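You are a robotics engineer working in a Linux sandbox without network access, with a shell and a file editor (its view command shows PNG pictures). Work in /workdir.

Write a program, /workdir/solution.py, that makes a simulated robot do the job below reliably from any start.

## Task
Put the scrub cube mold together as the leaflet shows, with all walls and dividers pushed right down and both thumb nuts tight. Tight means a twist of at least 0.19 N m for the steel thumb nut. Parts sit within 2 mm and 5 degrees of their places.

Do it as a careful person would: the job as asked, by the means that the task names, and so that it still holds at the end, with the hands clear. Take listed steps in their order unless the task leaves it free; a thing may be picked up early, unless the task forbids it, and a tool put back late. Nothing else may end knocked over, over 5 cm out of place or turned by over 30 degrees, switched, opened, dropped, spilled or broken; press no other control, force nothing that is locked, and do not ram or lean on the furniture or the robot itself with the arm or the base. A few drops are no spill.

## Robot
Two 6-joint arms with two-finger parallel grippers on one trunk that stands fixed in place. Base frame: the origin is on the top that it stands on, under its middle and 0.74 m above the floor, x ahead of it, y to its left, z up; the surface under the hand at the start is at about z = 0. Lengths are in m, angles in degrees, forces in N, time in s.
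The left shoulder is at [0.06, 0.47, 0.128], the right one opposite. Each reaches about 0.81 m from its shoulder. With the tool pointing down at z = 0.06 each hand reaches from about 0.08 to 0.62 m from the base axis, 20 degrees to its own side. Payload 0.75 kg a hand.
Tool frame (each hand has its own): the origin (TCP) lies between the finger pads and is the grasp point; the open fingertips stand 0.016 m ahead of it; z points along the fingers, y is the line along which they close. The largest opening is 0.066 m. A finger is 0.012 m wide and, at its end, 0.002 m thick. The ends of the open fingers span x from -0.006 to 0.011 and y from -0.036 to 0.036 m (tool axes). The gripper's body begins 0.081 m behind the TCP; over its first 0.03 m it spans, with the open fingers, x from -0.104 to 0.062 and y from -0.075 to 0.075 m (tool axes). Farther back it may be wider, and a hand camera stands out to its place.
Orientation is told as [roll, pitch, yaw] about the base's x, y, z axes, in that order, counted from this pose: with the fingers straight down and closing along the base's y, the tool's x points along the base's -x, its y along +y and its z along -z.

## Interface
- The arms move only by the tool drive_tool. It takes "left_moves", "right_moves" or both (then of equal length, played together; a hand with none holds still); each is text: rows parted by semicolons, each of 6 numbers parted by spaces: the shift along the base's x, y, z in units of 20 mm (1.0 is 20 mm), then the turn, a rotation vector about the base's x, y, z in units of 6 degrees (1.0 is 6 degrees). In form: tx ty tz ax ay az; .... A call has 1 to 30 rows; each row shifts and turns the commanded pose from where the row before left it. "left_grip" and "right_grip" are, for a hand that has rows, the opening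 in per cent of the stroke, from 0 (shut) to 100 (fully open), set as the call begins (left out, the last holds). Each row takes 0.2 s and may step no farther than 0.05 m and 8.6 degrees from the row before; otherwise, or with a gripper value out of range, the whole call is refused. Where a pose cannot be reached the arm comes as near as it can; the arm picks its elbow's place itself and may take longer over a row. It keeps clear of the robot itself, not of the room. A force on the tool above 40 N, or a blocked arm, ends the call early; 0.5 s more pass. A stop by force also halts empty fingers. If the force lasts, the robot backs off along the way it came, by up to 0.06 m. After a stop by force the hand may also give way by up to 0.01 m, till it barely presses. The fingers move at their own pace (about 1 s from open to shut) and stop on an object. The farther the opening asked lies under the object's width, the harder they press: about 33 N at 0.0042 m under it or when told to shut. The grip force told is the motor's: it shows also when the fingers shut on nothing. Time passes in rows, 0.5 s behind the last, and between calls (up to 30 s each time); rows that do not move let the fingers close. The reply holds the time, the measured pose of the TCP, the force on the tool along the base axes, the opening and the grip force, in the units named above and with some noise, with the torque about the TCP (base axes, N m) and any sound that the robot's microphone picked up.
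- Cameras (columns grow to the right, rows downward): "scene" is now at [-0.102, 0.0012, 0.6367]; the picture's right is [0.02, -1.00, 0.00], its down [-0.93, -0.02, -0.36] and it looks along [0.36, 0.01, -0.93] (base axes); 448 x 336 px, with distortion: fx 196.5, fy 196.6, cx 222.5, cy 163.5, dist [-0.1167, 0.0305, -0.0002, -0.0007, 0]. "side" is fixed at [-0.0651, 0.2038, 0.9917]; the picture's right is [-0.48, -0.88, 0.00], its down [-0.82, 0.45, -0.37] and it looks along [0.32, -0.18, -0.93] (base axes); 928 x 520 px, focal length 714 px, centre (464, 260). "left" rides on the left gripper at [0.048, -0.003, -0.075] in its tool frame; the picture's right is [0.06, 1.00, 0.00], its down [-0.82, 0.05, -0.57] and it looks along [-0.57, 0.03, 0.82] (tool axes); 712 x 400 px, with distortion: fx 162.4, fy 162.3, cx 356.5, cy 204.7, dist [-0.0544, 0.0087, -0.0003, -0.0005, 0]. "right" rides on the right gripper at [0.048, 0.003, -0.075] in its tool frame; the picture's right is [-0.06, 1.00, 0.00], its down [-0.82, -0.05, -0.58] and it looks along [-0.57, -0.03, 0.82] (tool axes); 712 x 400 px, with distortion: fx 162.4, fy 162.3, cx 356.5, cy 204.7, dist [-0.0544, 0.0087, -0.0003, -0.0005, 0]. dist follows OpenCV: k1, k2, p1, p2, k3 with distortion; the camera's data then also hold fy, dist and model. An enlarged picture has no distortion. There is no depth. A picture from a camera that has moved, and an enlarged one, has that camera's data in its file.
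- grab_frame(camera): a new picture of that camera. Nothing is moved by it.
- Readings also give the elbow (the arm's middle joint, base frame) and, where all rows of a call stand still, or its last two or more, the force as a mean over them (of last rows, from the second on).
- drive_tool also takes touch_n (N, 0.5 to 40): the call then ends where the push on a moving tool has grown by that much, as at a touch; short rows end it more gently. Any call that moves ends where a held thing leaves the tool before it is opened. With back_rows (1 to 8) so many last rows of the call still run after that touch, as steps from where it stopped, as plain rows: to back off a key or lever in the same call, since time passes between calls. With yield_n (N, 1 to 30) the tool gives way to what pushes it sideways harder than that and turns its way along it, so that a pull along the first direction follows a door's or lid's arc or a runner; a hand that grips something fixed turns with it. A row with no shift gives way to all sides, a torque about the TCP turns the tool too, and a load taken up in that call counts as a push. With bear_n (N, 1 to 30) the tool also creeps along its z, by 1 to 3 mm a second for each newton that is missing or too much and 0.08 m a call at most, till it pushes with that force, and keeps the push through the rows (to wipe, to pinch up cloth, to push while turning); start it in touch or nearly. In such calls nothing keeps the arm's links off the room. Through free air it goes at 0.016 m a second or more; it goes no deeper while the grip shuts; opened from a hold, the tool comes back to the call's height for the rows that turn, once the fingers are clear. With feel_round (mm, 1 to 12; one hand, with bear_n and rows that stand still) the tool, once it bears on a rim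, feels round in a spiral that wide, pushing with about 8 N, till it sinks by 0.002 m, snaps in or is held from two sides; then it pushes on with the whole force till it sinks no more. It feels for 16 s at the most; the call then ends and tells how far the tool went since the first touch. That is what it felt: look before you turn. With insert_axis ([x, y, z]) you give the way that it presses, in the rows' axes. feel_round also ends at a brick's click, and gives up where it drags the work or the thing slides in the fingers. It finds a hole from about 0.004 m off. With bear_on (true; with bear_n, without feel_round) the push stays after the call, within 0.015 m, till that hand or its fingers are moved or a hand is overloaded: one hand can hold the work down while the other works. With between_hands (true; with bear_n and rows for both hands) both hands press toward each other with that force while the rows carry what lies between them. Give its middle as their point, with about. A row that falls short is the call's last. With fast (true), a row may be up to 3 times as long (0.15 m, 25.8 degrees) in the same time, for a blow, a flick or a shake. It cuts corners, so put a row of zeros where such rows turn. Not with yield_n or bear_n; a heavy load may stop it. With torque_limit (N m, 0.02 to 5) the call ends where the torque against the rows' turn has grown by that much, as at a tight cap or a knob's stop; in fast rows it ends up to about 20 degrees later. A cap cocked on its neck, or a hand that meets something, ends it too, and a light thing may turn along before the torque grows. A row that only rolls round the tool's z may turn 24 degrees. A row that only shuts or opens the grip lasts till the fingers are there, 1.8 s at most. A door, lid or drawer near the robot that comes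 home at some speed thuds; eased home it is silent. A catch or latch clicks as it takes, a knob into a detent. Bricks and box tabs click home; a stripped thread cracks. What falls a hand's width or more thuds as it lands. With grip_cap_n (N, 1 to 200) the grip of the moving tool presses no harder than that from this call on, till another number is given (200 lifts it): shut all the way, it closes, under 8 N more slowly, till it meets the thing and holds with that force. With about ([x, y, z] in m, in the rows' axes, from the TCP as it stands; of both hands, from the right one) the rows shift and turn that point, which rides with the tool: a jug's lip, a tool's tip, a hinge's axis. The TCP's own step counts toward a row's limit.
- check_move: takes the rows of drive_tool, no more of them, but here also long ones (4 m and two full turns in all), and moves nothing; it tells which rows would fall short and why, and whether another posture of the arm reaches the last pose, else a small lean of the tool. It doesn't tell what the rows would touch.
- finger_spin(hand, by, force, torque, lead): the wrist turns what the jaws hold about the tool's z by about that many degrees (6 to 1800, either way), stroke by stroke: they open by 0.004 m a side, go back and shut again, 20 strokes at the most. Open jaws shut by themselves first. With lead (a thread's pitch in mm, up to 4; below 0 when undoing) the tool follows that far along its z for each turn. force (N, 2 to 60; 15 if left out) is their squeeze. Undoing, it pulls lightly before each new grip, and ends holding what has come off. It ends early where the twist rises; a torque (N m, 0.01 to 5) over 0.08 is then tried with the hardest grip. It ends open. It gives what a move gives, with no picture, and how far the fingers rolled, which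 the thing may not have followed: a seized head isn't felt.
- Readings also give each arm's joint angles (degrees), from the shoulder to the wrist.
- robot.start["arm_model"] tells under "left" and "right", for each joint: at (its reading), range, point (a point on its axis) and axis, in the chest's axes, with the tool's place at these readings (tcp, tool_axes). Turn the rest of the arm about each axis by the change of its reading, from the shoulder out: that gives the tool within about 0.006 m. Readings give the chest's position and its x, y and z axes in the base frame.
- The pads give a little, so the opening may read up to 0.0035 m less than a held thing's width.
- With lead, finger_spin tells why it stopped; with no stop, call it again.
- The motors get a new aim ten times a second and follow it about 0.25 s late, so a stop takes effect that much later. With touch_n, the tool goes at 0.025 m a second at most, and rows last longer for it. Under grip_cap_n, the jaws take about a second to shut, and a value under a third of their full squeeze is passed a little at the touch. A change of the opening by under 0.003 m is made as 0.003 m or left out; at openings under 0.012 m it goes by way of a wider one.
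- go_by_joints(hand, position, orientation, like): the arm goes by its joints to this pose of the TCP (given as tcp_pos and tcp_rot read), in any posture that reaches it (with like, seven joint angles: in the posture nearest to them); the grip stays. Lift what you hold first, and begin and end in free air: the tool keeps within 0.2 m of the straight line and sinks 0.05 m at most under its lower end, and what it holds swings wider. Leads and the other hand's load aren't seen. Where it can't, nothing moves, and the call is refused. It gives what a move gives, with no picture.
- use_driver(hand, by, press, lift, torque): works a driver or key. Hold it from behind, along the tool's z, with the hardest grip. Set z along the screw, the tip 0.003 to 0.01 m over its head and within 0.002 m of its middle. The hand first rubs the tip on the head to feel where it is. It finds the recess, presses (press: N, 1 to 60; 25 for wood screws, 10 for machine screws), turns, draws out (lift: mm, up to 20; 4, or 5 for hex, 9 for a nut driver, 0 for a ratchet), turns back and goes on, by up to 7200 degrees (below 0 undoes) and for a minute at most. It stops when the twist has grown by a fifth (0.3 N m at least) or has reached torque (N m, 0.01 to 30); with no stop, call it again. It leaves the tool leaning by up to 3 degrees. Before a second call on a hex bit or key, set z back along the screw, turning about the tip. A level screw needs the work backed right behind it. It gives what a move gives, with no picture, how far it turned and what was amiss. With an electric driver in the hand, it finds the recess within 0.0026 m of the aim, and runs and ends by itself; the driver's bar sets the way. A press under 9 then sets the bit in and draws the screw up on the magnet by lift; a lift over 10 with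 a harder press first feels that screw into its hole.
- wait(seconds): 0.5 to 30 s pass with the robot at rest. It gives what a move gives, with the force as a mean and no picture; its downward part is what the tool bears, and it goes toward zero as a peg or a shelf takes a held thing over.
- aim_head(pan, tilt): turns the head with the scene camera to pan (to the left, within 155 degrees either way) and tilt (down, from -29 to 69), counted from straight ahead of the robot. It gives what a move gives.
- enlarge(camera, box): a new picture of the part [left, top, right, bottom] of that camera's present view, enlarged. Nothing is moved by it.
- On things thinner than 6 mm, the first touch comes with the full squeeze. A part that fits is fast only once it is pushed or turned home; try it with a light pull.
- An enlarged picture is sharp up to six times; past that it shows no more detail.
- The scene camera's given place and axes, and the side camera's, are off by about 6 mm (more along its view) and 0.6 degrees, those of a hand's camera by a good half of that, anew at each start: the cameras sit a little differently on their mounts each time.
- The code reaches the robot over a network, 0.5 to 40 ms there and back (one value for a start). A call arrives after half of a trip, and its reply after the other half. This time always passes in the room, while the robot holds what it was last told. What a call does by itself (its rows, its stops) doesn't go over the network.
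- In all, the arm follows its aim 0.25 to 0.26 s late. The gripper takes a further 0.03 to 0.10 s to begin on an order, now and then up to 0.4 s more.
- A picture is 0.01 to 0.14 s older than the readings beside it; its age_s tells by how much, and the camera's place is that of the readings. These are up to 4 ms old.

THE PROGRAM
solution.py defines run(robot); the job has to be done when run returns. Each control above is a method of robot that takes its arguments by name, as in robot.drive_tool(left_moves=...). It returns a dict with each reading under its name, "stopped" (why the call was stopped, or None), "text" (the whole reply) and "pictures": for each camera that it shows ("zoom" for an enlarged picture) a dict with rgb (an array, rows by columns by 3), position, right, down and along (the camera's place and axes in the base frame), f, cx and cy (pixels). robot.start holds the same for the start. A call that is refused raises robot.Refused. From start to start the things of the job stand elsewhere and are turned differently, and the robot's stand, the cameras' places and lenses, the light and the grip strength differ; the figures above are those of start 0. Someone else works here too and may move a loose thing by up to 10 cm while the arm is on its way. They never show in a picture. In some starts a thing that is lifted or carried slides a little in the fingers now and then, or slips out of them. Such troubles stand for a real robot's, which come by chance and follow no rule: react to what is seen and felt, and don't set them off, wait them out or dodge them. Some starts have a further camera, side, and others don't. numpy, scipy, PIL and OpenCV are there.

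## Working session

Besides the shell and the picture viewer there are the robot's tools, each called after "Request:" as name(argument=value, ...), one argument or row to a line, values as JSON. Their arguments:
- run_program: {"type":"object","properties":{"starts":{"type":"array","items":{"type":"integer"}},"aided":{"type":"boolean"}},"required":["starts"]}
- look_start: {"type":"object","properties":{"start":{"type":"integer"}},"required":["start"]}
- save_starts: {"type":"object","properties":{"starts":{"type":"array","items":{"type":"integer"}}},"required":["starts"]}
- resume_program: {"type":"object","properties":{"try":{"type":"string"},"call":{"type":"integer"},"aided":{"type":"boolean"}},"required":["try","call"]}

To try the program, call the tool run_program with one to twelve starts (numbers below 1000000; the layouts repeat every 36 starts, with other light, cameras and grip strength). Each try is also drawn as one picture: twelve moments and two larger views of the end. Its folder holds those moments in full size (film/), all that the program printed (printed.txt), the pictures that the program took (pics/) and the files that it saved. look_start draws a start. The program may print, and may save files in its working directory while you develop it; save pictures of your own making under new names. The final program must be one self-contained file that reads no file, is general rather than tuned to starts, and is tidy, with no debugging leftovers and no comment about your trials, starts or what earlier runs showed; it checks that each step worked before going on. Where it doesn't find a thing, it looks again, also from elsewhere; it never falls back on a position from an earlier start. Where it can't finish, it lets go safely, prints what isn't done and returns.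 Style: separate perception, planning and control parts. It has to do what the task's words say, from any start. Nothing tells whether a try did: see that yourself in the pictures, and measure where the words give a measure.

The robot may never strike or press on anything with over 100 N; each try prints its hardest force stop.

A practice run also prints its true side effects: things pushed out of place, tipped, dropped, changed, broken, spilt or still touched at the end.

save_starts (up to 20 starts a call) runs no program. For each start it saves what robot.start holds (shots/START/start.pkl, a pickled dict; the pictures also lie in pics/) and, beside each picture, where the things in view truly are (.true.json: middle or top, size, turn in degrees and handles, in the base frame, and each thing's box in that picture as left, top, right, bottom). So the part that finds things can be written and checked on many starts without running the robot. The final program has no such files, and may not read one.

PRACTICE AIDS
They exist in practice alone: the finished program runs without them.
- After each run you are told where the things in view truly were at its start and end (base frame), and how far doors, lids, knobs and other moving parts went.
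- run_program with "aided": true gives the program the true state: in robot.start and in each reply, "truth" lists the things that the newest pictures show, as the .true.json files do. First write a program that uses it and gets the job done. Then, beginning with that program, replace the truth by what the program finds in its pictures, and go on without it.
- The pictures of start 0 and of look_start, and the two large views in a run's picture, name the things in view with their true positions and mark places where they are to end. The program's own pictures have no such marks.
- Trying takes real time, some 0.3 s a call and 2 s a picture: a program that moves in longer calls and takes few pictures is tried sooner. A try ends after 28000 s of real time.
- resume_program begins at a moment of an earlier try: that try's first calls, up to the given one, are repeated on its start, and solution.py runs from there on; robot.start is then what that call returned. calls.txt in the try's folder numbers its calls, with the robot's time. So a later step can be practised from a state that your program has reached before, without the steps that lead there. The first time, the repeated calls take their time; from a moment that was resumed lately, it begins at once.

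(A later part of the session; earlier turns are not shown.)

```bash
cd /workdir && cat src/45_plan.py src/90_main.py
```

```text
# ======================================================================
# Planning: the leaflet's steps, and how each part is taken
# ======================================================================

class Step:
    """A step of the leaflet, in mm: the part's places on the base, the heights above them
    at which it can catch on something, and where it is pinched."""

    def __init__(self, shape, places, height, ledges, grip_at, grip_depth):
        self.shape, self.ledges = shape, np.array(ledges) * MM
        self.entry = self.ledges[0]
        self.places = [flat_pose(x * MM, y * MM, height * MM, yaw * DEG) for x, y, yaw in places]
        self.grip_points, self.grip_depth = [X * x * MM + Z * shape.size[2] / 2 for x in grip_at], grip_depth * MM
        self.in_grooves = shape not in (LONG_WALL, NUT)

    def free_places(self, kit):
        return [place for place in self.places
                if not any(np.allclose(place[:3, 3], seat[:3, 3]) for seat in kit.placed.values())]

    def has_entered(self, part, seat):
        """Whether the part is on its stud or in its grooves, on the way down to the seat."""
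        offset = inverse(seat) @ part.pose
        in_line = offset[2, 2] > np.cos(12 * DEG) and (self.shape is NUT or offset[0, 0] > np.cos(12 * DEG))
        higher_end = offset[2, 3] + abs(offset[2, 0]) * self.shape.size[0] / 2
        return in_line and norm(offset[:2, 3]) < 5 * MM and higher_end < self.entry - 3 * MM


STEPS = [
    Step(LONG_WALL, [(0, 63, 0), (0, -63, 180)], 35.5, (52.5, 40, 4, 0), [17.5], 16),
    Step(SHORT_WALL, [(74.5, 0, -90), (-74.5, 0, 90)], 37.5, (36, 0), [0], 16),
    Step(NUT, [(17.5, 66, 0), (-17.5, -66, 0)], 63.5, (12.5, 5.5), [0], 6),
    Step(LONG_DIVIDER, [(0, 17.5, 0), (0, -17.5, 0)], 41.5, (36, 0), [-13, 13], 15),
    Step(SHORT_DIVIDER, [(35, 0, 90), (0, 0, 90), (-35, 0, 90)], 41.5, (36, 22, 0), [0], 15),
]
HAND_OUTLINE = np.array([(-125, 22, -110), (-125, -22, -110), (-102, 22, -83), (-102, -22, -83), (62, 0, -75),
                         *itertools.product((-30, 30), (-77, 77), [-76])]) * MM
FULL_REACH = 0.597
NUT_IN_HAND = np.array([1.0, 0, 13.5]) * MM      # on the pads, and close to the wrist's axis
HANDS_APART = 0.039                              # along a part that both hands hold


def same_looks(shape):
    """The turns about its upright axis that leave a part as it was."""
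    count = {NUT: 12, LONG_DIVIDER: 2, SHORT_DIVIDER: 2}.get(shape, 1)
    return [flat_pose(0, 0, 0, 2 * np.pi * k / count) for k in range(count)]


def quarters_fallen(part):
    """By how many quarter turns about its length the part's z would come to point most nearly up."""
    return round(np.arctan2(-part.pose[2, 1], part.pose[2, 2]) / (np.pi / 2))


def pinch(point, depth, yaw, lean=0.0, pad=PAD):
    """The pose of a hand whose tapering fingers pass a part's top evenly about the point."""
    return downward(point, yaw) @ pose(X * 0.007 * lean, turn(Y * lean)) @ pose(Z * depth - pad)


def pinches(points, depth):
    """Poses of the hand with their costs, the cheapest first. Leaning the hand lengthens its reach."""
    options = [(pinch(point, depth, yaw, lean * DEG), (lean / (14 if lean > 0 else 10)) ** 2)
               for point in points for yaw in (0, np.pi) for lean in range(-35, 31, 5)]
    return sorted(options, key=lambda option: option[1])


def grips(step):
    """Poses of the hand in the part's frame by which it can be put in, with their costs."""
    if step.shape is NUT:
        return [(pinch(step.grip_points[0], step.grip_depth, yaw * DEG, 0, NUT_IN_HAND), 0) for yaw in range(0, 360, 15)]
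    return pinches(step.grip_points, step.grip_depth)


def pinched_width(shape, grip):
    return shape.size[np.argmax(np.abs(grip[:3, 1]))]


def posture_cost(arm, kit, hand):
    """How awkward a pose of the hand is: arm stretched, joints near their ends, hand near the leaflet."""
    stretch = arm.stretch(hand)
    if stretch > FULL_REACH:
        return np.inf
    joints = arm.joints_for(hand)
    room = np.minimum(joints - arm.chain.limits[:, 0], arm.chain.limits[:, 1] - joints).min()
    if room < 4 * DEG or norm(step_between(arm.calibration.hand(joints), hand)) > 1e-3:
        return np.inf
    outline = apply(inverse(kit.board.pose) @ hand, HAND_OUTLINE)
    beyond_board = (outline[:, 1] - BOARD.size[1] / 2 - 0.4 * outline[:, 2]).max()
    return (max(stretch - 0.555, 0) / 0.018) ** 2 + (10 * DEG / room) ** 2 + (max(beyond_board, 0) / 0.005) ** 2


def taking_cost(arm, kit, part, grip):
    """How awkward it is to take the part where it is, with what would be in the open hand's way."""
    hand, half = part.pose @ grip, pinched_width(part.shape, grip) / 2 + 0.01
    fingers = [(x, side * (half + thick), z) for side in (1, -1)
               for z, thick, wide in np.array([(13, 2, 6), (0, 9, 11), (-20, 17, 17)]) * MM
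               for x in PAD[0] + np.linspace(-wide, wide, 3)]
    points = apply(hand, np.r_[fingers, HAND_OUTLINE])
    hits = sum(body.contains(points, MM).sum() for body in [kit.board, *kit.bodies(but=[part])])
    near_shoulder = max(0.095 - np.linalg.norm((points - arm.chain.points[1])[:, :2], axis=1).min(), 0)
    return posture_cost(arm, kit, shifted(hand, Z * 0.012)) + 2 * hits + (near_shoulder / 0.01) ** 2


class Offer:
    """How one arm takes up a fallen part, and the pose in which it holds it out to the other arm."""

    def __init__(self, grip=None, meeting=None, cost=np.inf):
        self.grip, self.meeting, self.cost = grip, meeting, cost


def best_offer(giver, kit, part, free_point, side):
    """The giver pinches the part to one side of the point that it leaves free, and does not lean toward it."""
    quarters, best = quarters_fallen(part), Offer()
    resting = pose(rotation=turn(X * quarters * np.pi / 2))
    height = np.abs(resting[:3, 2]) @ part.shape.size
    tipped = pose((0.26, 0, 0.09 + 0.05 * abs(quarters)), turn(X * giver.sign * abs(quarters) * np.pi / 4))
    meetings = [tipped @ flat_pose(0, 0, 0, yaw) for yaw in (0, np.pi)]
    point = X * (free_point[0] + side * HANDS_APART) + Z * height / 2
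    for grip, lean_cost in pinches([point], np.clip(height - 4 * MM, 0, 0.016)):
        if side * grip[0, 2] < 0.01 and abs(grip[0, 2]) < 25 * height:
            grip = resting @ grip
            for meeting in (at for at in meetings if (at @ resting)[1, 2] * giver.sign > 0.5):
                cost = lean_cost + taking_cost(giver, kit, part, grip) + posture_cost(giver, kit, meeting @ grip)
                best = Offer(grip, meeting, cost) if cost < best.cost else best
    return best


def takings(arm, other, kit, step, part):
    """The ways in which the arm can come to hold the part: grip, cost and the other arm's offer if one is needed."""
    if not quarters_fallen(part):
        for grip, cost in grips(step):
            yield grip, cost + taking_cost(arm, kit, part, grip), None
        return
    for point, side in itertools.product(step.grip_points, (1, -1)):
        offer = best_offer(other, kit, part, point, side)
        for grip, cost in pinches([point], step.grip_depth):
            if offer.cost < np.inf and side * grip[0, 2] > -0.01:
                yield grip, cost + offer.cost + posture_cost(arm, kit, offer.meeting @ grip), offer


class Move:
    """Which arm takes which part, how, and to which seat."""

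    def __init__(self, step, part, seat, arm=None, grip=None, offer=None, cost=np.inf):
        self.step, self.part, self.seat = step, part, seat
        self.arm, self.grip, self.offer, self.cost = arm, grip, offer, cost


def best_moves(arms, kit, step, part):
    """The easiest move of the part to each of the free places."""
    ways = [(arm, *way) for arm, other in (arms, arms[::-1]) for way in takings(arm, other, kit, step, part)]
    for place in step.free_places(kit):
        best = Move(step, part, place)
        seats = [place @ spin for spin in same_looks(step.shape)]
        entered = [seat for seat in seats if step.has_entered(part, kit.base.pose @ seat)]
        for (arm, grip, cost, offer), seat in itertools.product(sorted(ways, key=lambda way: way[2]), entered or seats):
            if cost < best.cost:
                cost += posture_cost(arm, kit, shifted(kit.base.pose @ seat @ grip, Z * (step.entry + 0.016)))
                best = Move(step, part, seat, arm, grip, offer, cost) if cost < best.cost else best
        best.cost -= 500 * bool(entered)
        yield best


def next_move(arms, kit, step):
    """The first move of the easiest way to share out the step's loose parts. What lies on the mold goes first,
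    and walls go first to the outer places, which only one arm reaches."""
    def rank(move):
        outward = 0 if step.shape.thin else abs((kit.base.pose @ move.seat)[1, 3])
        return move.cost - 200 * kit.base.covers(move.part.centre, 0.02) - 50 * outward

    moves = [list(best_moves(arms, kit, step, part)) for part in kit.loose if part.shape is step.shape]
    shares = ([options[place] for options, place in zip(moves, order)]
              for order in itertools.permutations(range(len(step.free_places(kit)))))
    share = min(shares, key=lambda chosen: sum(min(move.cost, 1e3) for move in chosen))
    return min((move for move in share if move.arm), key=rank, default=None)


def seat_of(move, kit):
    """Where the part belongs now: parts in grooves follow the walls that take their ends."""
    seat = kit.base.pose @ move.seat
    if not move.step.in_grooves:
        return seat
    half, shifts = move.part.shape.size[0] / 2, []
    walls = [part for part in kit.placed if part.shape in (LONG_WALL, SHORT_WALL)]
    for end in apply(seat, [-X * half, X * half]):
        in_wall = {wall: apply(inverse(kit.base.pose @ kit.placed[wall]), end) for wall in walls
                   if abs(wall.pose[:3, 0] @ seat[:3, 0]) < 0.5}
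        wall = min(in_wall, key=lambda candidate: abs(in_wall[candidate][1]))
        shifts.append((apply(wall.pose, in_wall[wall]) - end) @ seat[:3, :3])
    return seat @ flat_pose(*np.mean(shifts, axis=0)[:2], 0, (shifts[1][1] - shifts[0][1]) / (2 * half))


# ======================================================================
# The job
# ======================================================================

class Job:
    """Works through the leaflet; after each trouble it clears the hands, looks afresh and goes on."""
    SPARE_ATTEMPTS = 7

    def __init__(self, robot):
        self.troubles = (Trouble, robot.Refused)
        self.arms = [Arm(robot, "left"), Arm(robot, "right")]
        self.survey, self.kit, self.handlers = Survey(robot), None, []

    def rest_pose(self, arm):
        """Out of the other arm's way and of the head's sight, with the hand's camera toward the mold."""
        middle = self.kit.base.centre[1] if self.kit else 0.1
        return downward((0.35, middle + arm.sign * 0.46, 0.22), -arm.sign * 95 * DEG)

    def park(self, arm):
        if norm(arm.miss(self.rest_pose(arm))[:3]) > 0.03:
            if arm.hand[2, 3] < CLEAR + 0.02:
                arm.go(shifted(arm.hand, Z * (CLEAR + 0.04 - arm.hand[2, 3])))
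            arm.swing_to(self.rest_pose(arm))
            arm.set_fingers(arm.STROKE)

    def calibrate(self, arm):
        """Shows the hand's camera its own fingers, then the base from several sides."""
        def hover(x, y, z, yaw):
            arm.swing_to(downward(self.kit.base.centre + [x, y * arm.sign, z], yaw * arm.sign * DEG))
            arm.set_fingers(0.04)

        for height in (0.12, 0.09, 0.16):
            hover(0, 0.04, height, -90)
            if measure_fingers(arm):
                break
        for _ in range(3):
            for spot in ((0, 0.1, 0.18, -90), (-0.04, 0.05, 0.13, 0), (0, 0.02, 0.13, 70), (0.02, 0.05, 0.13, -160)):
                hover(*spot)
                measure_hand(arm, self.kit)
            self.park(arm)
            if len(arm.calibration.sightings) >= 4:
                return
            self.find_mold()
        raise Trouble(f"the {arm.side} hand's camera does not find the base")

    def find_mold(self):
        if not self.survey.find_mold(self.kit):
            raise Trouble("the mold is not to be seen")

    def prepare(self):
        for arm in self.arms:
            self.park(arm)
        self.kit = self.survey.find_kit()
        if not self.kit:
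            raise Trouble("the mold's base is not to be seen")
        for step in STEPS:
            self.survey.find_parts(self.kit, step.shape, len(step.places))
        for arm in self.arms:
            self.calibrate(arm)

    def hand_over(self, giver, taker, meeting):
        """The giver holds a fallen part out with its top toward the taker, who sets it upright."""
        giver.lift()
        giver.bring(meeting)
        giver.check_hold([wide_view(giver.arm)])
        if not taker.approach():
            raise Trouble(f"the {giver.part.shape.name} is the other way round")
        taker.take()
        taker.origin = flat_pose(*giver.origin[:2, 3], BOARD.size[2] + taker.part.shape.size[2] / 2,
                                 heading(giver.origin[:3, 0]))
        giver.let_go(0.08)
        self.park(giver.arm)
        taker.bring(flat_pose(*meeting[:3, 3], heading(meeting[:3, 0])))

    def insert(self, fitter):
        """Carries and lowers the part; while it stays in the hand, that is tried again after a look from the head."""
        for last in (False, False, True):
            try:
                if not fitter.has_entered():
                    fitter.carry()
                return fitter.lower()
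            except Trouble as trouble:
                if last or fitter.has_entered() or not fitter.holds_part():
                    raise
                print(f"Trying again: {trouble}.")
            fitter.rise()
            aside = self.kit.base.centre + [-0.03, 0.27 * fitter.arm.sign, 0.17]
            fitter.go(pose(aside, fitter.arm.hand[:3, :3]))
            self.find_mold()

    def make(self, move):
        other = self.arms[move.arm is self.arms[0]]
        fitter = (NutFitter if move.part.shape is NUT else Fitter)(move, other, self.kit, self.survey)
        picker = Handler(other, move.arm, self.kit, move.part, move.offer.grip) if move.offer else fitter
        self.handlers, pressed_before = [fitter, picker], fitter.has_entered()
        self.park(picker.other)
        if not picker.approach():
            return
        picker.take()
        if move.offer:
            self.hand_over(picker, fitter, move.offer.meeting)
        self.insert(fitter)
        fitter.fasten()
        fitter.let_go()
        fitter.inspect((2 if pressed_before else 1.3) * MM)

    def clear_hands(self):
        """Leaves a part that has entered where it is, sets any other back, and parks both arms."""
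        while self.handlers:
            handler = self.handlers.pop(0)
            if norm(handler.arm.miss(self.rest_pose(handler.arm))[:3]) < 0.03:
                continue
            with contextlib.suppress(*self.troubles):
                if handler.holds_part() and not (isinstance(handler, Fitter) and handler.has_entered()):
                    handler.bring(handler.origin)
            with contextlib.suppress(*self.troubles):
                handler.let_go(0.05)
            self.park(handler.arm)
        for arm in self.arms:
            self.park(arm)

    def look_afresh(self, step):
        self.find_mold()
        free = step.free_places(self.kit)
        hints = [part.pose for part in self.kit.loose if part.shape is step.shape]
        hints += [shifted(self.kit.base.pose @ place, Z * height) for place in free for height in {0, *step.ledges}]
        self.survey.find_parts(self.kit, step.shape, len(free), hints)

    def do_step(self, step):
        attempts = len(step.places) + self.SPARE_ATTEMPTS
        while step.free_places(self.kit):
            attempts -= 1
            if attempts < 0:
                raise Trouble(f"a {step.shape.name} could not be put in")
            try:
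                move = next_move(self.arms, self.kit, step)
                if not move:
                    raise Trouble(f"no {step.shape.name} is in sight and in reach")
                self.make(move)
            except self.troubles as trouble:
                print(f"Looking afresh: {trouble}.")
                self.clear_hands()
                self.look_afresh(step)

    def missing(self):
        counts = [(len(step.free_places(self.kit) if self.kit else step.places), step.shape.name) for step in STEPS]
        return ", ".join(f"{count} x {name}" for count, name in counts if count)


def run(robot):
    job = Job(robot)
    try:
        job.prepare()
        for step in STEPS:
            job.do_step(step)
        print("The mold is put together: walls and dividers are right down and both nuts are tight.")
    except job.troubles as trouble:
        print(f"Stopped, as {trouble}. Not done: {job.missing()}.")
    for arm in job.arms:
        job.park(arm)
```

```bash
cd /workdir && cat src/30_edges.py src/25_paint.py
```

```text
# ======================================================================
# Perception: matching the edges of known shapes in pictures
# ======================================================================

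CONFIRMED = 0.68      # the share of its edges by which a thing counts as seen


class View:
    """An enlarged (pinhole) picture and the pose of its camera."""

    def __init__(self, picture, at=None):
        self.image = cv2.GaussianBlur(np.asarray(picture["rgb"], np.float32), (0, 0), 0.7)
        self.f, self.centre = picture["f"], np.array([picture["cx"], picture["cy"]])
        self.pose = camera_pose(picture) if at is None else at
        self.size = np.array(self.image.shape[1::-1])

    def project(self, points):
        local = apply(inverse(self.pose), points)
        depth = np.maximum(local[..., 2], 1e-3)
        return local[..., :2] / depth[..., None] * self.f + self.centre, depth

    def shows(self, pixels, margin=3):
        return np.all((pixels >= margin) & (pixels <= self.size - 1 - margin), axis=-1)

    def colours(self, pixels):
        """Colours at a two-dimensional array of pixels."""
        return cv2.remap(self.image, pixels.astype(np.float32), None, cv2.INTER_LINEAR,
                         borderMode=cv2.BORDER_REPLICATE)


def camera_pose(picture):
    axes = np.array([picture["right"], picture["down"], picture["along"]], float).T
    return pose(picture["position"], turn(turn_vector(axes)))


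def enlarged(robot, camera, lens, points, most=5.0):
    """A new view through the lens, enlarged to take in points given in the camera's frame."""
    size = np.array(np.shape(lens["rgb"])[1::-1])
    flat = np.clip(points[:, :2] / np.maximum(points[:, 2:], 1e-3), -1.6, 1.6)
    k1, k2 = lens.get("dist", (0, 0))[:2]
    squared = (flat ** 2).sum(1, keepdims=True)
    pixels = np.clip(flat * (1 + k1 * squared + k2 * squared ** 2) * lens["f"] + [lens["cx"], lens["cy"]], 0, size)
    half = size / 2 * np.clip(np.max((np.ptp(pixels, axis=0) + 12) / size), 1 / most, 0.8)
    centre = np.clip((pixels.min(0) + pixels.max(0)) / 2, half, size - half)
    box = [round(float(edge), 2) for edge in (*(centre - half), *(centre + half))]
    return View(robot.enlarge(camera=camera, box=box)["pictures"]["zoom"])


def hidden(eye, points, body, margin):
    """Which points the body, grown by margin, hides from the eye."""
    to_body = inverse(body.pose)
    eye = apply(to_body, eye)
    rays = apply(to_body, points) - eye
    result = np.zeros(len(points), bool)
    for solid in body.shape.solids:
        rate = rays @ solid[:, :3].T
        rate[np.abs(rate) < 1e-12] = 1e-12
        crossing = (margin - solid[:, 3] - solid[:, :3] @ eye) / rate
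        enter = np.where(rate < 0, crossing, 0).max(1)
        leave = np.where(rate > 0, crossing, 1).min(1)
        result |= enter < leave
    return result


def edges_facing(body, eye):
    """Ends, outward direction (zero on a crease) and paint of the edges turned to the eye."""
    shape, eye = body.shape, apply(inverse(body.pose), eye)
    a, b, first, second = shape.edges.transpose(1, 0, 2)
    sight = unit(eye - (a + b) / 2)
    facing_first, facing_second = (sight * first).sum(1), (sight * second).sum(1)
    outward = np.where((facing_first * facing_second < 0)[:, None], first + second, 0)
    paints = np.array([PAINT_NAMES.index(paint) for paint in shape.paints])
    holes = paints == PAINT_NAMES.index("hole")
    outward[holes] = np.cross(unit(b - a), second)[holes]
    edges = [np.c_[a, b, outward, paints][np.maximum(facing_first * ~holes, facing_second) > 0.05]]
    for centre, radius, low, high, paint in shape.rods:
        toward = (eye - centre) * [1, 1, 0]
        for side in (1, -1) if norm(toward) > 1.5 * radius else ():
            out = turn(Z * side * np.arccos(radius / norm(toward))) @ unit(toward)
            foot = centre + out * radius
            edges.append([np.r_[foot + Z * low, foot + Z * high, out, PAINT_NAMES.index(paint)]])
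    a, b, outward, paints = np.split(np.concatenate(edges), [3, 6, 9], axis=1)
    return apply(body.pose, a), apply(body.pose, b), outward @ body.pose[:3, :3].T, paints[:, 0].astype(int)


class Probes:
    """Points on the edges that a view should show, each with the edges found across it."""
    CHOICES = 5

    def __init__(self, view, bodies, others, reach):
        self.view = view
        self.place(bodies, others)
        if len(self.points):
            self.search(int(reach))
        else:
            self.offsets = self.weights = np.zeros((0, self.CHOICES))

    def along_edges(self, body, owner):
        a, b, outward, paints = edges_facing(body, self.view.pose[:3, 3])
        fractions = np.linspace(0, 1, 33)
        pixels, depth = self.view.project(a[:, None] + fractions[:, None] * (b - a)[:, None])
        inside = self.view.shows(pixels, -60) & (depth > 0.02)
        lengths = np.linalg.norm(np.diff(pixels, axis=1), axis=2) * (inside[:, 1:] & inside[:, :-1])
        total = lengths.sum(1)
        rounded = np.isin(paints, [PAINT_NAMES.index("hole"), PAINT_NAMES.index("steel")])
        counts = np.where(rounded, total > 1, np.round(0.85 * np.sqrt(total)) * (total > 4)).astype(int)
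        edge = np.repeat(np.arange(len(a)), counts)
        rank = np.arange(len(edge)) - (counts.cumsum() - counts)[edge]
        way = (total.cumsum() - total)[edge] + (rank + 0.5) * total[edge] / counts[edge]
        share = np.interp(way, np.r_[0, lengths.cumsum()], np.arange(lengths.size + 1) / 32) - edge
        points = a[edge] + share[:, None] * (b - a)[edge]
        return np.c_[points, unit(b - a)[edge], outward[edge], paints[edge], np.full(len(edge), owner)]

    def place(self, bodies, others):
        view = self.view
        rows = np.concatenate([self.along_edges(body, owner) for owner, body in enumerate(bodies)])
        rows = rows[view.shows(view.project(rows[:, :3])[0], 4)]
        for body in list(others) + list(bodies):
            rows = rows[~hidden(view.pose[:3, 3], rows[:, :3], body, MM if body in others else -0.05 * MM)]
        self.points = rows[:, :3]
        self.paints, self.owners = rows[:, 9].astype(int), rows[:, 10].astype(int)
        self.pixels, depth = view.project(self.points)
        along = unit(view.project(self.points + rows[:, 3:6] * 1e-4)[0] - self.pixels)
        self.normals = along[:, ::-1] * [1, -1]
        slant = -((self.pixels - self.view.centre) * self.normals).sum(1) / view.f
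        self.rates = np.c_[self.normals, slant] @ view.pose[:3, :3].T * (view.f / depth)[:, None]
        outward = (self.rates * rows[:, 6:9]).sum(1)
        self.on_outline = outward != 0
        self.normals[outward < 0] *= -1
        self.rates[outward < 0] *= -1

    def search(self, reach):
        steps = np.arange(-reach - 4, reach + 5)
        line = self.pixels[:, None] + steps[:, None] * self.normals[:, None]
        along = (self.normals[:, ::-1] * [1, -1])[:, None]
        colour = sum(self.view.colours(line + along * k) for k in (-2, -0.7, 0.7, 2)) / 4
        change = np.zeros(colour.shape[:2])
        change[:, 1:-1] = np.linalg.norm(colour[:, 2:] - colour[:, :-2], axis=2)
        before, at, after = change[:, 3:-5], change[:, 4:-4], change[:, 5:-3]
        peak = (at > before) & (at >= after) & self.view.shows(line[:, 4:-4], 2)
        offsets = steps[4:-4] + 0.5 * (before - after) / np.minimum(before - 2 * at + after, -1e-6)
        sharp = at - 0.7 * np.minimum(change[:, 1:-7], change[:, 7:-1])
        strength = np.maximum(sharp, 0) / (colour[:, 4:-4].mean(2) + 60)
        weights = peak * strength ** 2 / (strength ** 2 + 0.06 ** 2)
        best = np.argsort(-weights, axis=1)[:, :2 * self.CHOICES]
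        row = np.arange(len(best))[:, None]
        weights = weights[row, best] * self.paint_match(colour[row, best + 2], colour[row, best + 6])
        offsets = np.where(weights > 0, offsets[row, best], 0)
        best = np.argsort(-weights, axis=1)[:, :self.CHOICES]
        self.offsets, self.weights = offsets[row, best], weights[row, best]

    def paint_match(self, inner, outer):
        inner, outer = (likeness(colour, PAINT_RANGES[self.paints, None]) for colour in (inner, outer))
        match = np.where(self.on_outline[:, None], inner * (1 - 0.4 * outer), 0.8 * np.maximum(inner, outer))
        return 0.1 + 0.9 * match

    def jacobian(self, pivot):
        return np.c_[self.rates, np.cross(self.points - pivot, self.rates)]


class Freedom:
    """A rigid motion about pivot, likely within root, that some views and bodies may share."""

    def __init__(self, members, pivot, root):
        self.members, self.pivot, self.root = list(members), np.array(pivot), root


def on_surface(bodies, shift_mm, turn_deg, tilt_deg=0.0):
    """The freedom to slide together on a level surface."""
    return Freedom(bodies, bodies[0].centre, spread([shift_mm, shift_mm, 0], [tilt_deg, tilt_deg, turn_deg]))


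class Match:
    """One guess of how views and bodies have moved, and how well the pictures bear it out.
    The state holds six numbers for each freedom, then one for how far outlines seem swollen."""

    def __init__(self, views, bodies, others, freedoms, state, reach):
        self.bodies, self.freedoms, self.state = bodies, freedoms, state
        self.moved = {thing: copy.copy(thing) for thing in views + bodies + others}
        steps = [freedom.root @ part for freedom, part in zip(freedoms, state[:-1].reshape(-1, 6))]
        for freedom, step in zip(freedoms, steps):
            for member in freedom.members:
                self.moved[member].pose = motion(step, freedom.pivot) @ self.moved[member].pose
        shown, hiding = ([self.moved[body] for body in group] for group in (bodies, others))
        self.found = shown[0]
        self.probes = [Probes(self.moved[view], shown, hiding, reach) for view in views]
        self.rates = np.block([[self.rate(view, probes, freedom, step) for freedom, step in zip(freedoms, steps)]
                               + [0.4 * probes.on_outline[:, None]] for view, probes in zip(views, self.probes)])
        self.offsets = np.concatenate([p.offsets for p in self.probes]) - self.rates[:, -1:] * state[-1]
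        self.weights = np.concatenate([p.weights for p in self.probes])
        self.owners = np.concatenate([p.owners for p in self.probes])
        self.count = len(self.owners)
        self.agreement = self.nearness(state[None], 1.2)[0].max(1)
        self.support = self.support_of(*bodies)
        self.score = self.agreement.sum() - 0.15 * self.count - 0.5 * state @ state

    def rate(self, view, probes, freedom, step):
        sense = np.array([(body in freedom.members) - (view in freedom.members) for body in self.bodies])
        return probes.jacobian(freedom.pivot + step[:3]) @ freedom.root * sense[probes.owners, None]

    def nearness(self, states, blur):
        misses = self.offsets - ((states - self.state) @ self.rates.T)[..., None]
        return self.weights * np.exp(-0.5 * np.minimum((misses / blur) ** 2, 40))

    def scores(self, states, blur):
        return self.nearness(states, blur).max(2).sum(1) - 0.5 * (states ** 2).sum(1)

    def improved(self, states, blurs):
        """Expectation maximisation of several states at once, on the edges found here."""
        for blur in blurs:
            shares = self.nearness(states, blur)
            shares /= shares.sum(2, keepdims=True) + 0.25
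            trust, pull = shares.sum(2), (shares * self.offsets).sum(2)
            noise = max(blur, 1.4) ** 2
            normal = (self.rates.T * trust[:, None]) @ self.rates / noise + np.eye(len(self.state))
            right = pull @ self.rates / noise - self.state
            states = self.state + np.linalg.solve(normal, right[..., None])[..., 0]
        return states

    def promising(self, reach, count):
        """The few best distinct states within reach, from a broad search."""
        blur = max(1.5, reach / 8)
        states = np.random.default_rng(0).normal(size=(int(50 * reach), len(self.state))) * 1.15
        states[0] = states[:, -1] = 0
        scores = np.concatenate([self.scores(chunk, blur) for chunk in np.array_split(states, 16)])
        states = self.improved(states[np.argsort(-scores)[:24]], np.geomspace(blur, 1.2, 7))
        scores = self.scores(states, 1.3)
        chosen = []
        for index in np.argsort(-scores):
            apart = all(np.percentile(np.abs(self.rates @ (states[index] - s)), 90) > 2 for s in chosen)
            if apart and (not chosen or scores[index] > 0.7 * scores.max()):
                chosen.append(states[index])
        return chosen[:count]

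    def support_of(self, *bodies):
        """The share of these bodies' edges in view that the pictures confirm."""
        mine = np.isin(self.owners, [self.bodies.index(body) for body in bodies])
        return float(np.minimum(self.agreement[mine] / 0.35, 1).sum() / max(mine.sum(), 12))

    def covariance(self, freedom):
        information = (self.rates.T * np.minimum(2 * self.agreement, 1)) @ self.rates + np.eye(len(self.state))
        first = 6 * self.freedoms.index(freedom)
        return freedom.root @ np.linalg.inv(information)[first:first + 6, first:first + 6] @ freedom.root.T

    def adopt(self):
        for thing, moved in self.moved.items():
            thing.pose = moved.pose


def match_edges(views, bodies, others, freedoms, guesses=3):
    """The motions within the freedoms that lay the bodies on the pictures; others only hide."""
    def at(state, reach):
        return Match(views, bodies, others, freedoms, state, reach)

    first = at(np.zeros(6 * len(freedoms) + 1), 5)
    if first.count < 8:
        return first
    reach = float(np.clip(2.8 * np.percentile(np.linalg.norm(first.rates, axis=1), 85), 6, 70))
    results = []
    for state in at(first.state, reach).promising(reach, guesses) if guesses else [first.state]:
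        for near, blurs in ((8, (2.5, 1.8, 1.3, 1.0)), (5, (1.2, 0.9, 0.7, 0.7))):
            state = at(state, near).improved(state[None], blurs)[0]
        results.append(at(state, 5))
    return max(results, key=lambda result: result.score)


def first_confirmed(matches, good=0.8):
    """Adopts the first good match, or else the best one if it is confirmed."""
    best = None
    for match in matches:
        if best is None or match.support > best.support + 0.02:
            best = match
        if best.support > good:
            break
    if best.support > CONFIRMED:
        best.adopt()
    return best.support > CONFIRMED


# ======================================================================
# Perception: colours
# ======================================================================

PAINTS = {      # ranges of redness, blueness and brightness
    "pine": ((0.0, 0.42), (-0.55, -0.2), (50, 235)),
    "walnut": ((0.12, 0.45), (-0.42, -0.04), (25, 160)),
    "teal": ((-1.0, -0.12), (-0.18, 0.08), (30, 235)),
    "pink": ((0.03, 0.8), (-0.1, 0.1), (45, 250)),
    "steel": ((-0.05, 0.12), (-0.12, 0.05), (80, 255)),
    "knurl": ((-0.05, 0.22), (-0.3, 0.05), (40, 255)),
    "stud": ((-0.05, 0.22), (-0.3, 0.05), (25, 255)),
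    "hole": ((-0.1, 0.5), (-0.6, 0.1), (0, 150)),
    "slate": ((-0.05, 0.2), (-0.23, 0.08), (15, 150)),
    "liner": ((-0.05, 0.22), (-0.22, 0.05), (60, 255)),
    "maple": ((-0.02, 0.18), (-0.28, -0.02), (110, 255)),
    "finger": ((-0.15, 0.25), (-0.25, 0.15), (0, 110)),
}
PAINT_NAMES, PAINT_RANGES = list(PAINTS), np.array(list(PAINTS.values()))
BALANCED_PAINTS = {      # the same for the scene camera, once the board's colour is made a light grey
    BOARD: ((-0.02, 0.04), (-0.05, 0.03), (180, 225)),
    BASE: ((-0.03, 0.06), (0.06, 0.16), (45, 125)),
    LONG_WALL: ((0.08, 0.33), (-0.32, -0.14), (65, 205)),
    SHORT_WALL: ((0.1, 0.35), (-0.2, 0.01), (35, 115)),
    NUT: ((-0.04, 0.07), (0.04, 0.14), (110, 190)),
    LONG_DIVIDER: ((-0.8, -0.25), (-0.05, 0.15), (45, 160)),
    SHORT_DIVIDER: ((0.28, 0.6), (0.04, 0.22), (65, 180)),
}


def tints(rgb):
    """Redness and blueness (log ratios to green) and brightness."""
    logs = np.log(rgb + 20)
    return np.stack([logs[..., 0] - logs[..., 1], logs[..., 2] - logs[..., 1], rgb.mean(-1)], -1)


def likeness(rgb, ranges):
    """From 1 for colours within the ranges to 0 for those well outside."""
    seen, ranges = tints(rgb), np.array(ranges)
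    outside = (seen - np.clip(seen, ranges[..., 0], ranges[..., 1])) / [0.06, 0.06, 25]
    return np.exp(-0.5 * (outside ** 2).sum(-1))
```

```bash
cd /workdir && cat src/40_survey.py src/42_sight.py
```

```text
# ======================================================================
# Perception: finding things with the scene camera
# ======================================================================

WORK_AREA = ((-0.1, 0.62), (-0.5, 0.65))
ON_ITS_SIDE = turn(X * np.pi / 2)


def outline_contrast(view, painted, centres, half_axes, margin):
    """For boxes at the centres: how much more of the paint lies just inside their outlines than just outside."""
    pixels, depth = view.project(centres)
    spans = view.project(centres[:, None] + half_axes)[0] - pixels[:, None]
    normals = unit(spans[..., ::-1] * [1, -1])
    middles = np.sign((normals @ spans.transpose(0, 2, 1)).round(6)) @ spans
    rim = middles[:, :, None] + np.linspace(-0.8, 0.8, 5)[:, None] * spans[:, :, None]
    outward = (normals * (margin * view.f / depth)[:, None, None])[:, :, None]
    contrast = 0
    for side, sense in itertools.product((1, -1), repeat=2):
        spots = (pixels[:, None, None] + side * (rim - sense * outward)).reshape(len(centres), -1, 2)
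        contrast += sense * cv2.remap(painted, spots.astype(np.float32), None, cv2.INTER_LINEAR)
    weights = np.sqrt(np.linalg.norm(spans, axis=2))
    return (contrast.reshape(-1, 3, 5).mean(2) * weights).sum(1) / (2 * weights.sum(1))


def table_grid(spacing):
    return np.stack(np.meshgrid(*(np.arange(*span, spacing) for span in WORK_AREA), [0.0]), -1).reshape(-1, 3)


def most_painted(view, painted, points, radius, most):
    """Indices of the points that have the most paint around them."""
    pixels, depth = view.project(points)
    around = cv2.GaussianBlur(painted, (0, 0), radius * view.f / np.median(depth))
    columns, rows = np.clip(pixels.round(), 0, view.size - 1).astype(int).T
    amount = around[rows, columns] * view.shows(pixels)
    return np.argsort(-amount)[:np.clip(np.sum(amount > 0.12), 1, most)]


def paint_patches(view, painted, size, rests, ground, count):
    """The likeliest poses of a box of that size and paint, resting on the ground in one of the given ways."""
    margin, found = 0.035 * size[0], []
    yaws = np.arange(0, 180, 4) * DEG
    for rest in rests:
        centres = ground(table_grid(margin)) + Z * (np.abs(rest[2]) @ size / 2)
        centres = centres[most_painted(view, painted, centres, 0.3 * np.median(size), 5500)]
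        rotations = [turn(Z * yaw) @ rest for yaw in yaws]
        scores = np.array([outline_contrast(view, painted, centres, (r * size / 2).T, margin) for r in rotations])
        for _ in range(count):
            yaw, spot = np.unravel_index(scores.argmax(), scores.shape)
            found.append((scores[yaw, spot], pose(centres[spot], rotations[yaw])))
            scores[:, np.all(np.abs((centres - centres[spot]) @ rotations[yaw]) < size / 2 + 0.012, axis=1)] = 0
    return [at for score, at in sorted(found, key=lambda entry: -entry[0])[:count] if score > 0.15]


def base_guesses(view, painted, size_mm, above_foot_mm):
    """Poses of the base on the board, from the paint of a slab of it."""
    size, low = np.array(size_mm) * MM, above_foot_mm * MM
    patches = paint_patches(view, painted, size, [np.eye(3)], lambda grid: grid + Z * (BOARD.size[2] + low), 3)
    return [shifted(at, -Z * (low + size[2] / 2)) for at in patches]


def nut_guesses(view, painted, ground, count):
    """Poses of nuts, from dark spots that have the paint all round them."""
    tops = ground(table_grid(2 * MM)) + Z * NUT.size[2]
    tops = tops[most_painted(view, painted, tops, 5 * MM, 30000)]
    spots = view.project(tops[:, None] + np.c_[np.r_[[[0, 0]], circle(0, 0, 7 * MM, 8)], np.zeros(9)])[0]
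    brightness = view.colours(spots).mean(2) + 20
    paint = np.sort(cv2.remap(painted, spots[:, 1:].astype(np.float32), None, cv2.INTER_LINEAR), axis=1)
    scores, found = paint[:, :3].mean(1) * (1 - brightness[:, 0] / brightness[:, 1:].min(1)), []
    while len(found) < count and scores.max() > 0.01:
        top = tops[scores.argmax()]
        found.append(pose(top - Z * NUT.size[2] / 2))
        scores[np.linalg.norm(tops - top, axis=1) < 0.02] = 0
    return found


def part_guesses(view, painted, shape, ground, count):
    if shape is NUT:
        return nut_guesses(view, painted, ground, count)
    return paint_patches(view, painted, shape.size, [np.eye(3), ON_ITS_SIDE], ground, count)


def board_guesses(view, painted, base):
    """Poses of the board, with its y toward its far edge: squarely under the base, or where its paint is."""
    painted = cv2.morphologyEx(painted, cv2.MORPH_OPEN, np.ones((5, 5)))
    painted = cv2.morphologyEx(np.pad(painted, 40), cv2.MORPH_CLOSE, np.ones((71, 71)))[40:-40, 40:-40]
    patches = paint_patches(view, painted, BOARD.size, [np.eye(3)], lambda grid: grid, 1)
    tops = [base.pose] + [shifted(at, Z * BOARD.size[2] / 2) for at in patches]
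    return [at @ flat_pose(x, y, 0, np.pi * (at[0, 1] < 0))
            for at in tops for x, y in itertools.product((0, 0.033, -0.033), repeat=2)]


class Survey:
    """Finds the kit from the head: by colour in a wide picture, then by edges in close ones."""
    AIMS = ((15, 62), (45, 66), (-20, 62))

    def __init__(self, robot):
        self.robot, self.correction = robot, np.eye(4)
        self.aim = self.lens = self.board_colour = None

    def picture(self, points, most=6.0):
        view = enlarged(self.robot, "scene", self.lens, apply(inverse(camera_pose(self.lens)), points), most)
        view.pose = view.pose @ self.correction
        return view

    def overviews(self):
        """A wide picture from one aim of the head after another."""
        for aim in self.AIMS:
            if aim != self.aim:
                self.robot.aim_head(pan=aim[0], tilt=aim[1])
                self.aim, self.lens = aim, self.robot.grab_frame(camera="scene")["pictures"]["scene"]
            yield self.picture(apply(camera_pose(self.lens), [Z]), 1.7)

    def painted(self, view, shape):
        balanced = (view.image + 20) / (self.board_colour + 20) * 220 - 20
        return likeness(balanced, BALANCED_PAINTS[shape]).astype(np.float32) ** 4

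    def find_kit(self):
        """Finds the base by its bright liner, the board under it, and by them the camera's true height and tilt."""
        for overview in self.overviews():
            for at in base_guesses(overview, (overview.image.min(2) / 255) ** 2, (176, 101, 1), 18.5):
                base = Body(BASE, at)
                close = self.picture(base.corners(), 5)
                if first_confirmed([match_edges([close], [base], [], [on_surface([base], 6, 3)])]):
                    board = self.find_board(base, overview)
                    if board and self.correct_camera([overview, close], base, board):
                        return Kit(base, board)
        return None

    def find_board(self, base, overview):
        around = apply(base.pose, np.c_[circle(0, 0, 0.115, 24), np.zeros(24)])
        self.board_colour = np.percentile(overview.colours(overview.project(around)[0][None])[0], 70, axis=0)
        boards = [Body(BOARD, at) for at in board_guesses(overview, self.painted(overview, BOARD), base)]
        matches = [match_edges([overview], [board], [], [on_surface([board], 14, 2.5)]) for board in boards]
        return max(matches, key=lambda match: match.support).found if matches else None

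    def correct_camera(self, views, base, board):
        camera = Freedom(views, base.centre, spread(0, [0.8, 0.8, 0]))
        camera.root[:3, 2] = 0.012 * unit(views[0].pose[:3, 3] - base.centre)
        match = match_edges(views, [base, board], [], [camera, on_surface([base], 1, 0.4), on_surface([board], 3, 0.5)])
        if match.support_of(board) < 0.6:
            return False
        match.adopt()
        self.correction = inverse(camera_pose(self.lens)) @ views[0].pose
        return True

    def find_mold(self, kit):
        """Finds the base again, with all that sits in it."""
        mold, last = kit.mold(), kit.base.pose
        for overview in self.overviews():
            for at in [last] + base_guesses(overview, self.painted(overview, BASE), (200, 160, 15), 0):
                move = at @ flat_pose(0, 0, 0, np.pi * (at[:3, 0] @ last[:3, 0] < 0)) @ inverse(last)
                twins = [Body(body.shape, move @ body.pose) for body in mold]
                view = self.picture(twins[0].corners(), 5)
                if first_confirmed([match_edges([view], twins, [], [on_surface(twins, 6, 3)])]):
                    for body, twin in zip(mold, twins):
                        body.pose = twin.pose
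                    first_confirmed([match_edges([overview], [kit.board], mold, [on_surface([kit.board], 3, 1)])])
                    return True
        return False

    def examine(self, shape, guess, others):
        """The best match of the part near the guess: resting level or not, and either way round."""
        view, matches = self.picture(Body(shape, guess).corners()), []
        on_edge, axes = shape.thin and guess[2, 2] > 0.5, turn(Z * heading(guess[:3, 0]))
        level = spread([3, 3, 0.3], [1.2 if on_edge else 0.2, 0.2, 3], axes)
        free = spread(3, [1.2 if on_edge else 5, 5, 5], axes)
        free[:3, 2] = 0.012 * unit(view.pose[:3, 3] - guess[:3, 3])
        for flip, root in itertools.product(mistakable_turns(Body(shape, guess)), (level, free)):
            part = Body(shape, guess @ flip)
            match = match_edges([view], [part], others, [Freedom([part], part.centre, root)])
            unusual = int(root is free) + (part.pose[2, 2] < -0.5)
            matches.append((match.support - 0.03 * unusual, match))
        return max(matches, key=lambda entry: entry[0])[1]

    def find_parts(self, kit, shape, count, hints=()):
        """Finds that many loose parts of a shape anew; hints are poses worth a look."""
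        kit.loose = [part for part in kit.loose if part.shape is not shape]
        others, matches, found = kit.bodies(), [], []
        alike = [body for body in others if body.shape is shape or (body.shape, shape) == (LONG_WALL, SHORT_WALL)]
        for overview in self.overviews():
            painted = self.painted(overview, shape)
            for known in alike:
                cv2.fillConvexPoly(painted, cv2.convexHull(overview.project(known.corners())[0].astype(np.int32)), 0)
            guesses = part_guesses(overview, painted, shape, kit.ground, 2 * count + 6)
            for tried, guess in enumerate([*hints, *guesses], 1):
                matches.append(self.examine(shape, guess, others))
                found = distinct_parts(matches, kit)[:count]
                if tried >= len(hints) + 2 * count and len(found) == count and found[-1].support > 0.8:
                    break
            if len(found) == count:
                break
        kit.loose += [match.found for match in found]


def distinct_parts(matches, kit):
    """The confirmed matches, best first, leaving out those that would stand in a better one or in a placed part."""
    found, taken = [], list(kit.placed)
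    for match in sorted(matches, key=lambda candidate: -candidate.support):
        part = match.found
        room = part.shape.size / 2 + 0.008
        clashes = [np.all(np.abs(apply(inverse(a.pose), b.centre)) < room)
                   for other in taken if other.shape is part.shape for a, b in ((part, other), (other, part))]
        if match.support > CONFIRMED + 0.04 and match.count > 24 and not any(clashes):
            found.append(match)
            taken.append(part)
    return found


# ======================================================================
# Perception: close looks with the hands' cameras
# ======================================================================

def wide_view(arm):
    return arm.picture(apply(arm.hand, [(0.085, 0, 0.04), (-0.1, 0, 0)]))


def measure_fingers(arm):
    """Corrects the camera's place on the hand by where it sees the fingertips."""
    shape = finger_shape(arm.opening)
    view = arm.picture(apply(arm.hand, shape.edges[:, 0]), 3)
    fingers = Body(shape, arm.hand)
    loose = Freedom([fingers], fingers.centre, spread([2.5, 2.5, 4], 0.3, view.pose[:3, :3]))
    match = match_edges([view], [fingers], [], [loose])
    if match.support > CONFIRMED:
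        arm.mount = inverse(match.moved[fingers].pose) @ view.pose
    return match.support > CONFIRMED


def measure_hand(arm, kit):
    """Tells the arm's calibration where the hand is against the base and the board."""
    view, hand = wide_view(arm), arm.body()
    hand_loose = Freedom([view, hand], hand.centre, arm.calibration.doubt(arm.joints))
    match = match_edges([view], [kit.base, kit.board], kit.loose + [hand],
                        [hand_loose, on_surface([kit.board], 0.3, 0.05)])
    if match.support > CONFIRMED:
        match.adopt()
        arm.calibration.learn(arm.joints, hand.pose, match.covariance(hand_loose))
    return match.support > CONFIRMED


def squared(hold):
    """The hold nearest to this one in which the part lies flat between the pads."""
    across = hold[:3, np.argmax(np.abs(hold[1, :3]))]
    hold = motion(np.r_[0, 0, 0, np.cross(across * np.sign(across[1]), Y)], PAD) @ hold
    return shifted(hold, -Y * hold[1, 3])


def side_views(watchers, hands, kit, part):
    """Other cameras' views of a part over the mold, as far as the mold confirms where those cameras are."""
    def confirmed(view):
        return first_confirmed(match_edges([view], kit.mold(), kit.loose + hands,
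                                           [Freedom([view], kit.base.centre, spread(shift, 0.4))]) for shift in (3, 8))

    views = [watcher.picture(np.concatenate([kit.base.corners(), part.corners()]), 6) for watcher in watchers]
    return list(filter(confirmed, views))


def measure_hold(arm, kit, views):
    """Measures how the part sits in the fingers; it may have slid or swivelled."""
    hand, part = arm.body(), arm.part
    pad, axes = apply(hand.pose, PAD), hand.pose[:3, :3]

    def fit(doubt_mm, sunk_mm=0, swivel_deg=0):
        slip = motion(np.r_[-Z * sunk_mm * MM, axes[:, 1] * swivel_deg * DEG], pad)
        part.pose = slip @ hand.pose @ arm.steady_hold
        root = spread([doubt_mm, 0.5, doubt_mm], [0.7, 1.3 * doubt_mm, 0.6], axes)
        return match_edges(views, [part], [hand, *kit.placed], [Freedom([part], pad, root)])

    best = fit(0.7)
    for sunk, swivel in ((0, 0), (7, 0), (14, 0), (0, 12), (0, -12), (0, 26), (0, -26)):
        if best.support < (0.82 if swivel else 0.9 if sunk else 0.96):
            slid = fit(3.5, sunk, swivel)
            best = slid if slid.support > best.support + 0.04 else best
    if best.support > CONFIRMED:
        arm.hold = inverse(hand.pose) @ best.found.pose
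        change = step_between(arm.steady_hold, squared(arm.hold))
        if norm(change[:3]) > 1.2 * MM or norm(change[3:]) > 1.2 * DEG:
            arm.steady_hold = squared(arm.hold)
    arm.load()
    return best.support > CONFIRMED


def measure_mold(arm, kit, view):
    """Measures the mold, with all that sits in it, against the hand."""
    hand, mold = arm.body(), kit.mold()
    others = kit.loose + [hand]
    set_level(mold, kit.board.centre[2], hand.centre)
    return first_confirmed(
        match_edges([view], mold, others, [Freedom(mold, hand.centre, spread([shift, shift, 0.9], [0.3, 0.3, angle]))])
        for shift, angle in ((1, 0.4), (4, 3)))


def measure_play(arm, kit, view):
    """Measures where each placed part sits within its play."""
    for part, place in kit.placed.items():
        part.pose = kit.base.pose @ place
    mold = kit.mold()
    freedoms = [on_surface([part], 0.35, 0.12, 0.1) for part in kit.placed]
    freedoms.append(Freedom(mold, arm.hand[:3, 3], spread(0.5, 0.2)))
    match = match_edges([view], mold, kit.loose + [arm.body()], freedoms, guesses=0)
    match.adopt()
    return match


def close_view(arm, part, margin):
    return arm.picture(np.concatenate([part.corners() + side * margin for side in (X, -X, Y, -Y)]), 4)


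def match_part(views, part, others, shift_mm, turn_deg):
    """shift_mm and turn_deg are the doubts along the part's own axes."""
    root = spread(shift_mm, turn_deg, part.pose[:3, :3])
    return match_edges(views, [part], others, [Freedom([part], part.centre, root)])


def measure_part(views, part, others, shift_mm, turn_deg):
    return first_confirmed(match_part(views, part, others, np.multiply(shift_mm, scale), np.multiply(turn_deg, scale))
                           for scale in (1, 2))


def is_other_way_round(views, part, others):
    """Whether a half turn of the part fits the views clearly better; if so, its pose is put right."""
    turned = [Body(part.shape, part.pose @ flip) for flip in mistakable_turns(part)]
    matches = [match_part(views, body, others, 2.5, 2) for body in turned]
    best = max(matches, key=lambda match: match.support)
    if best.support < max(matches[0].support + 0.06, CONFIRMED):
        return False
    part.pose = best.found.pose
    return True
```

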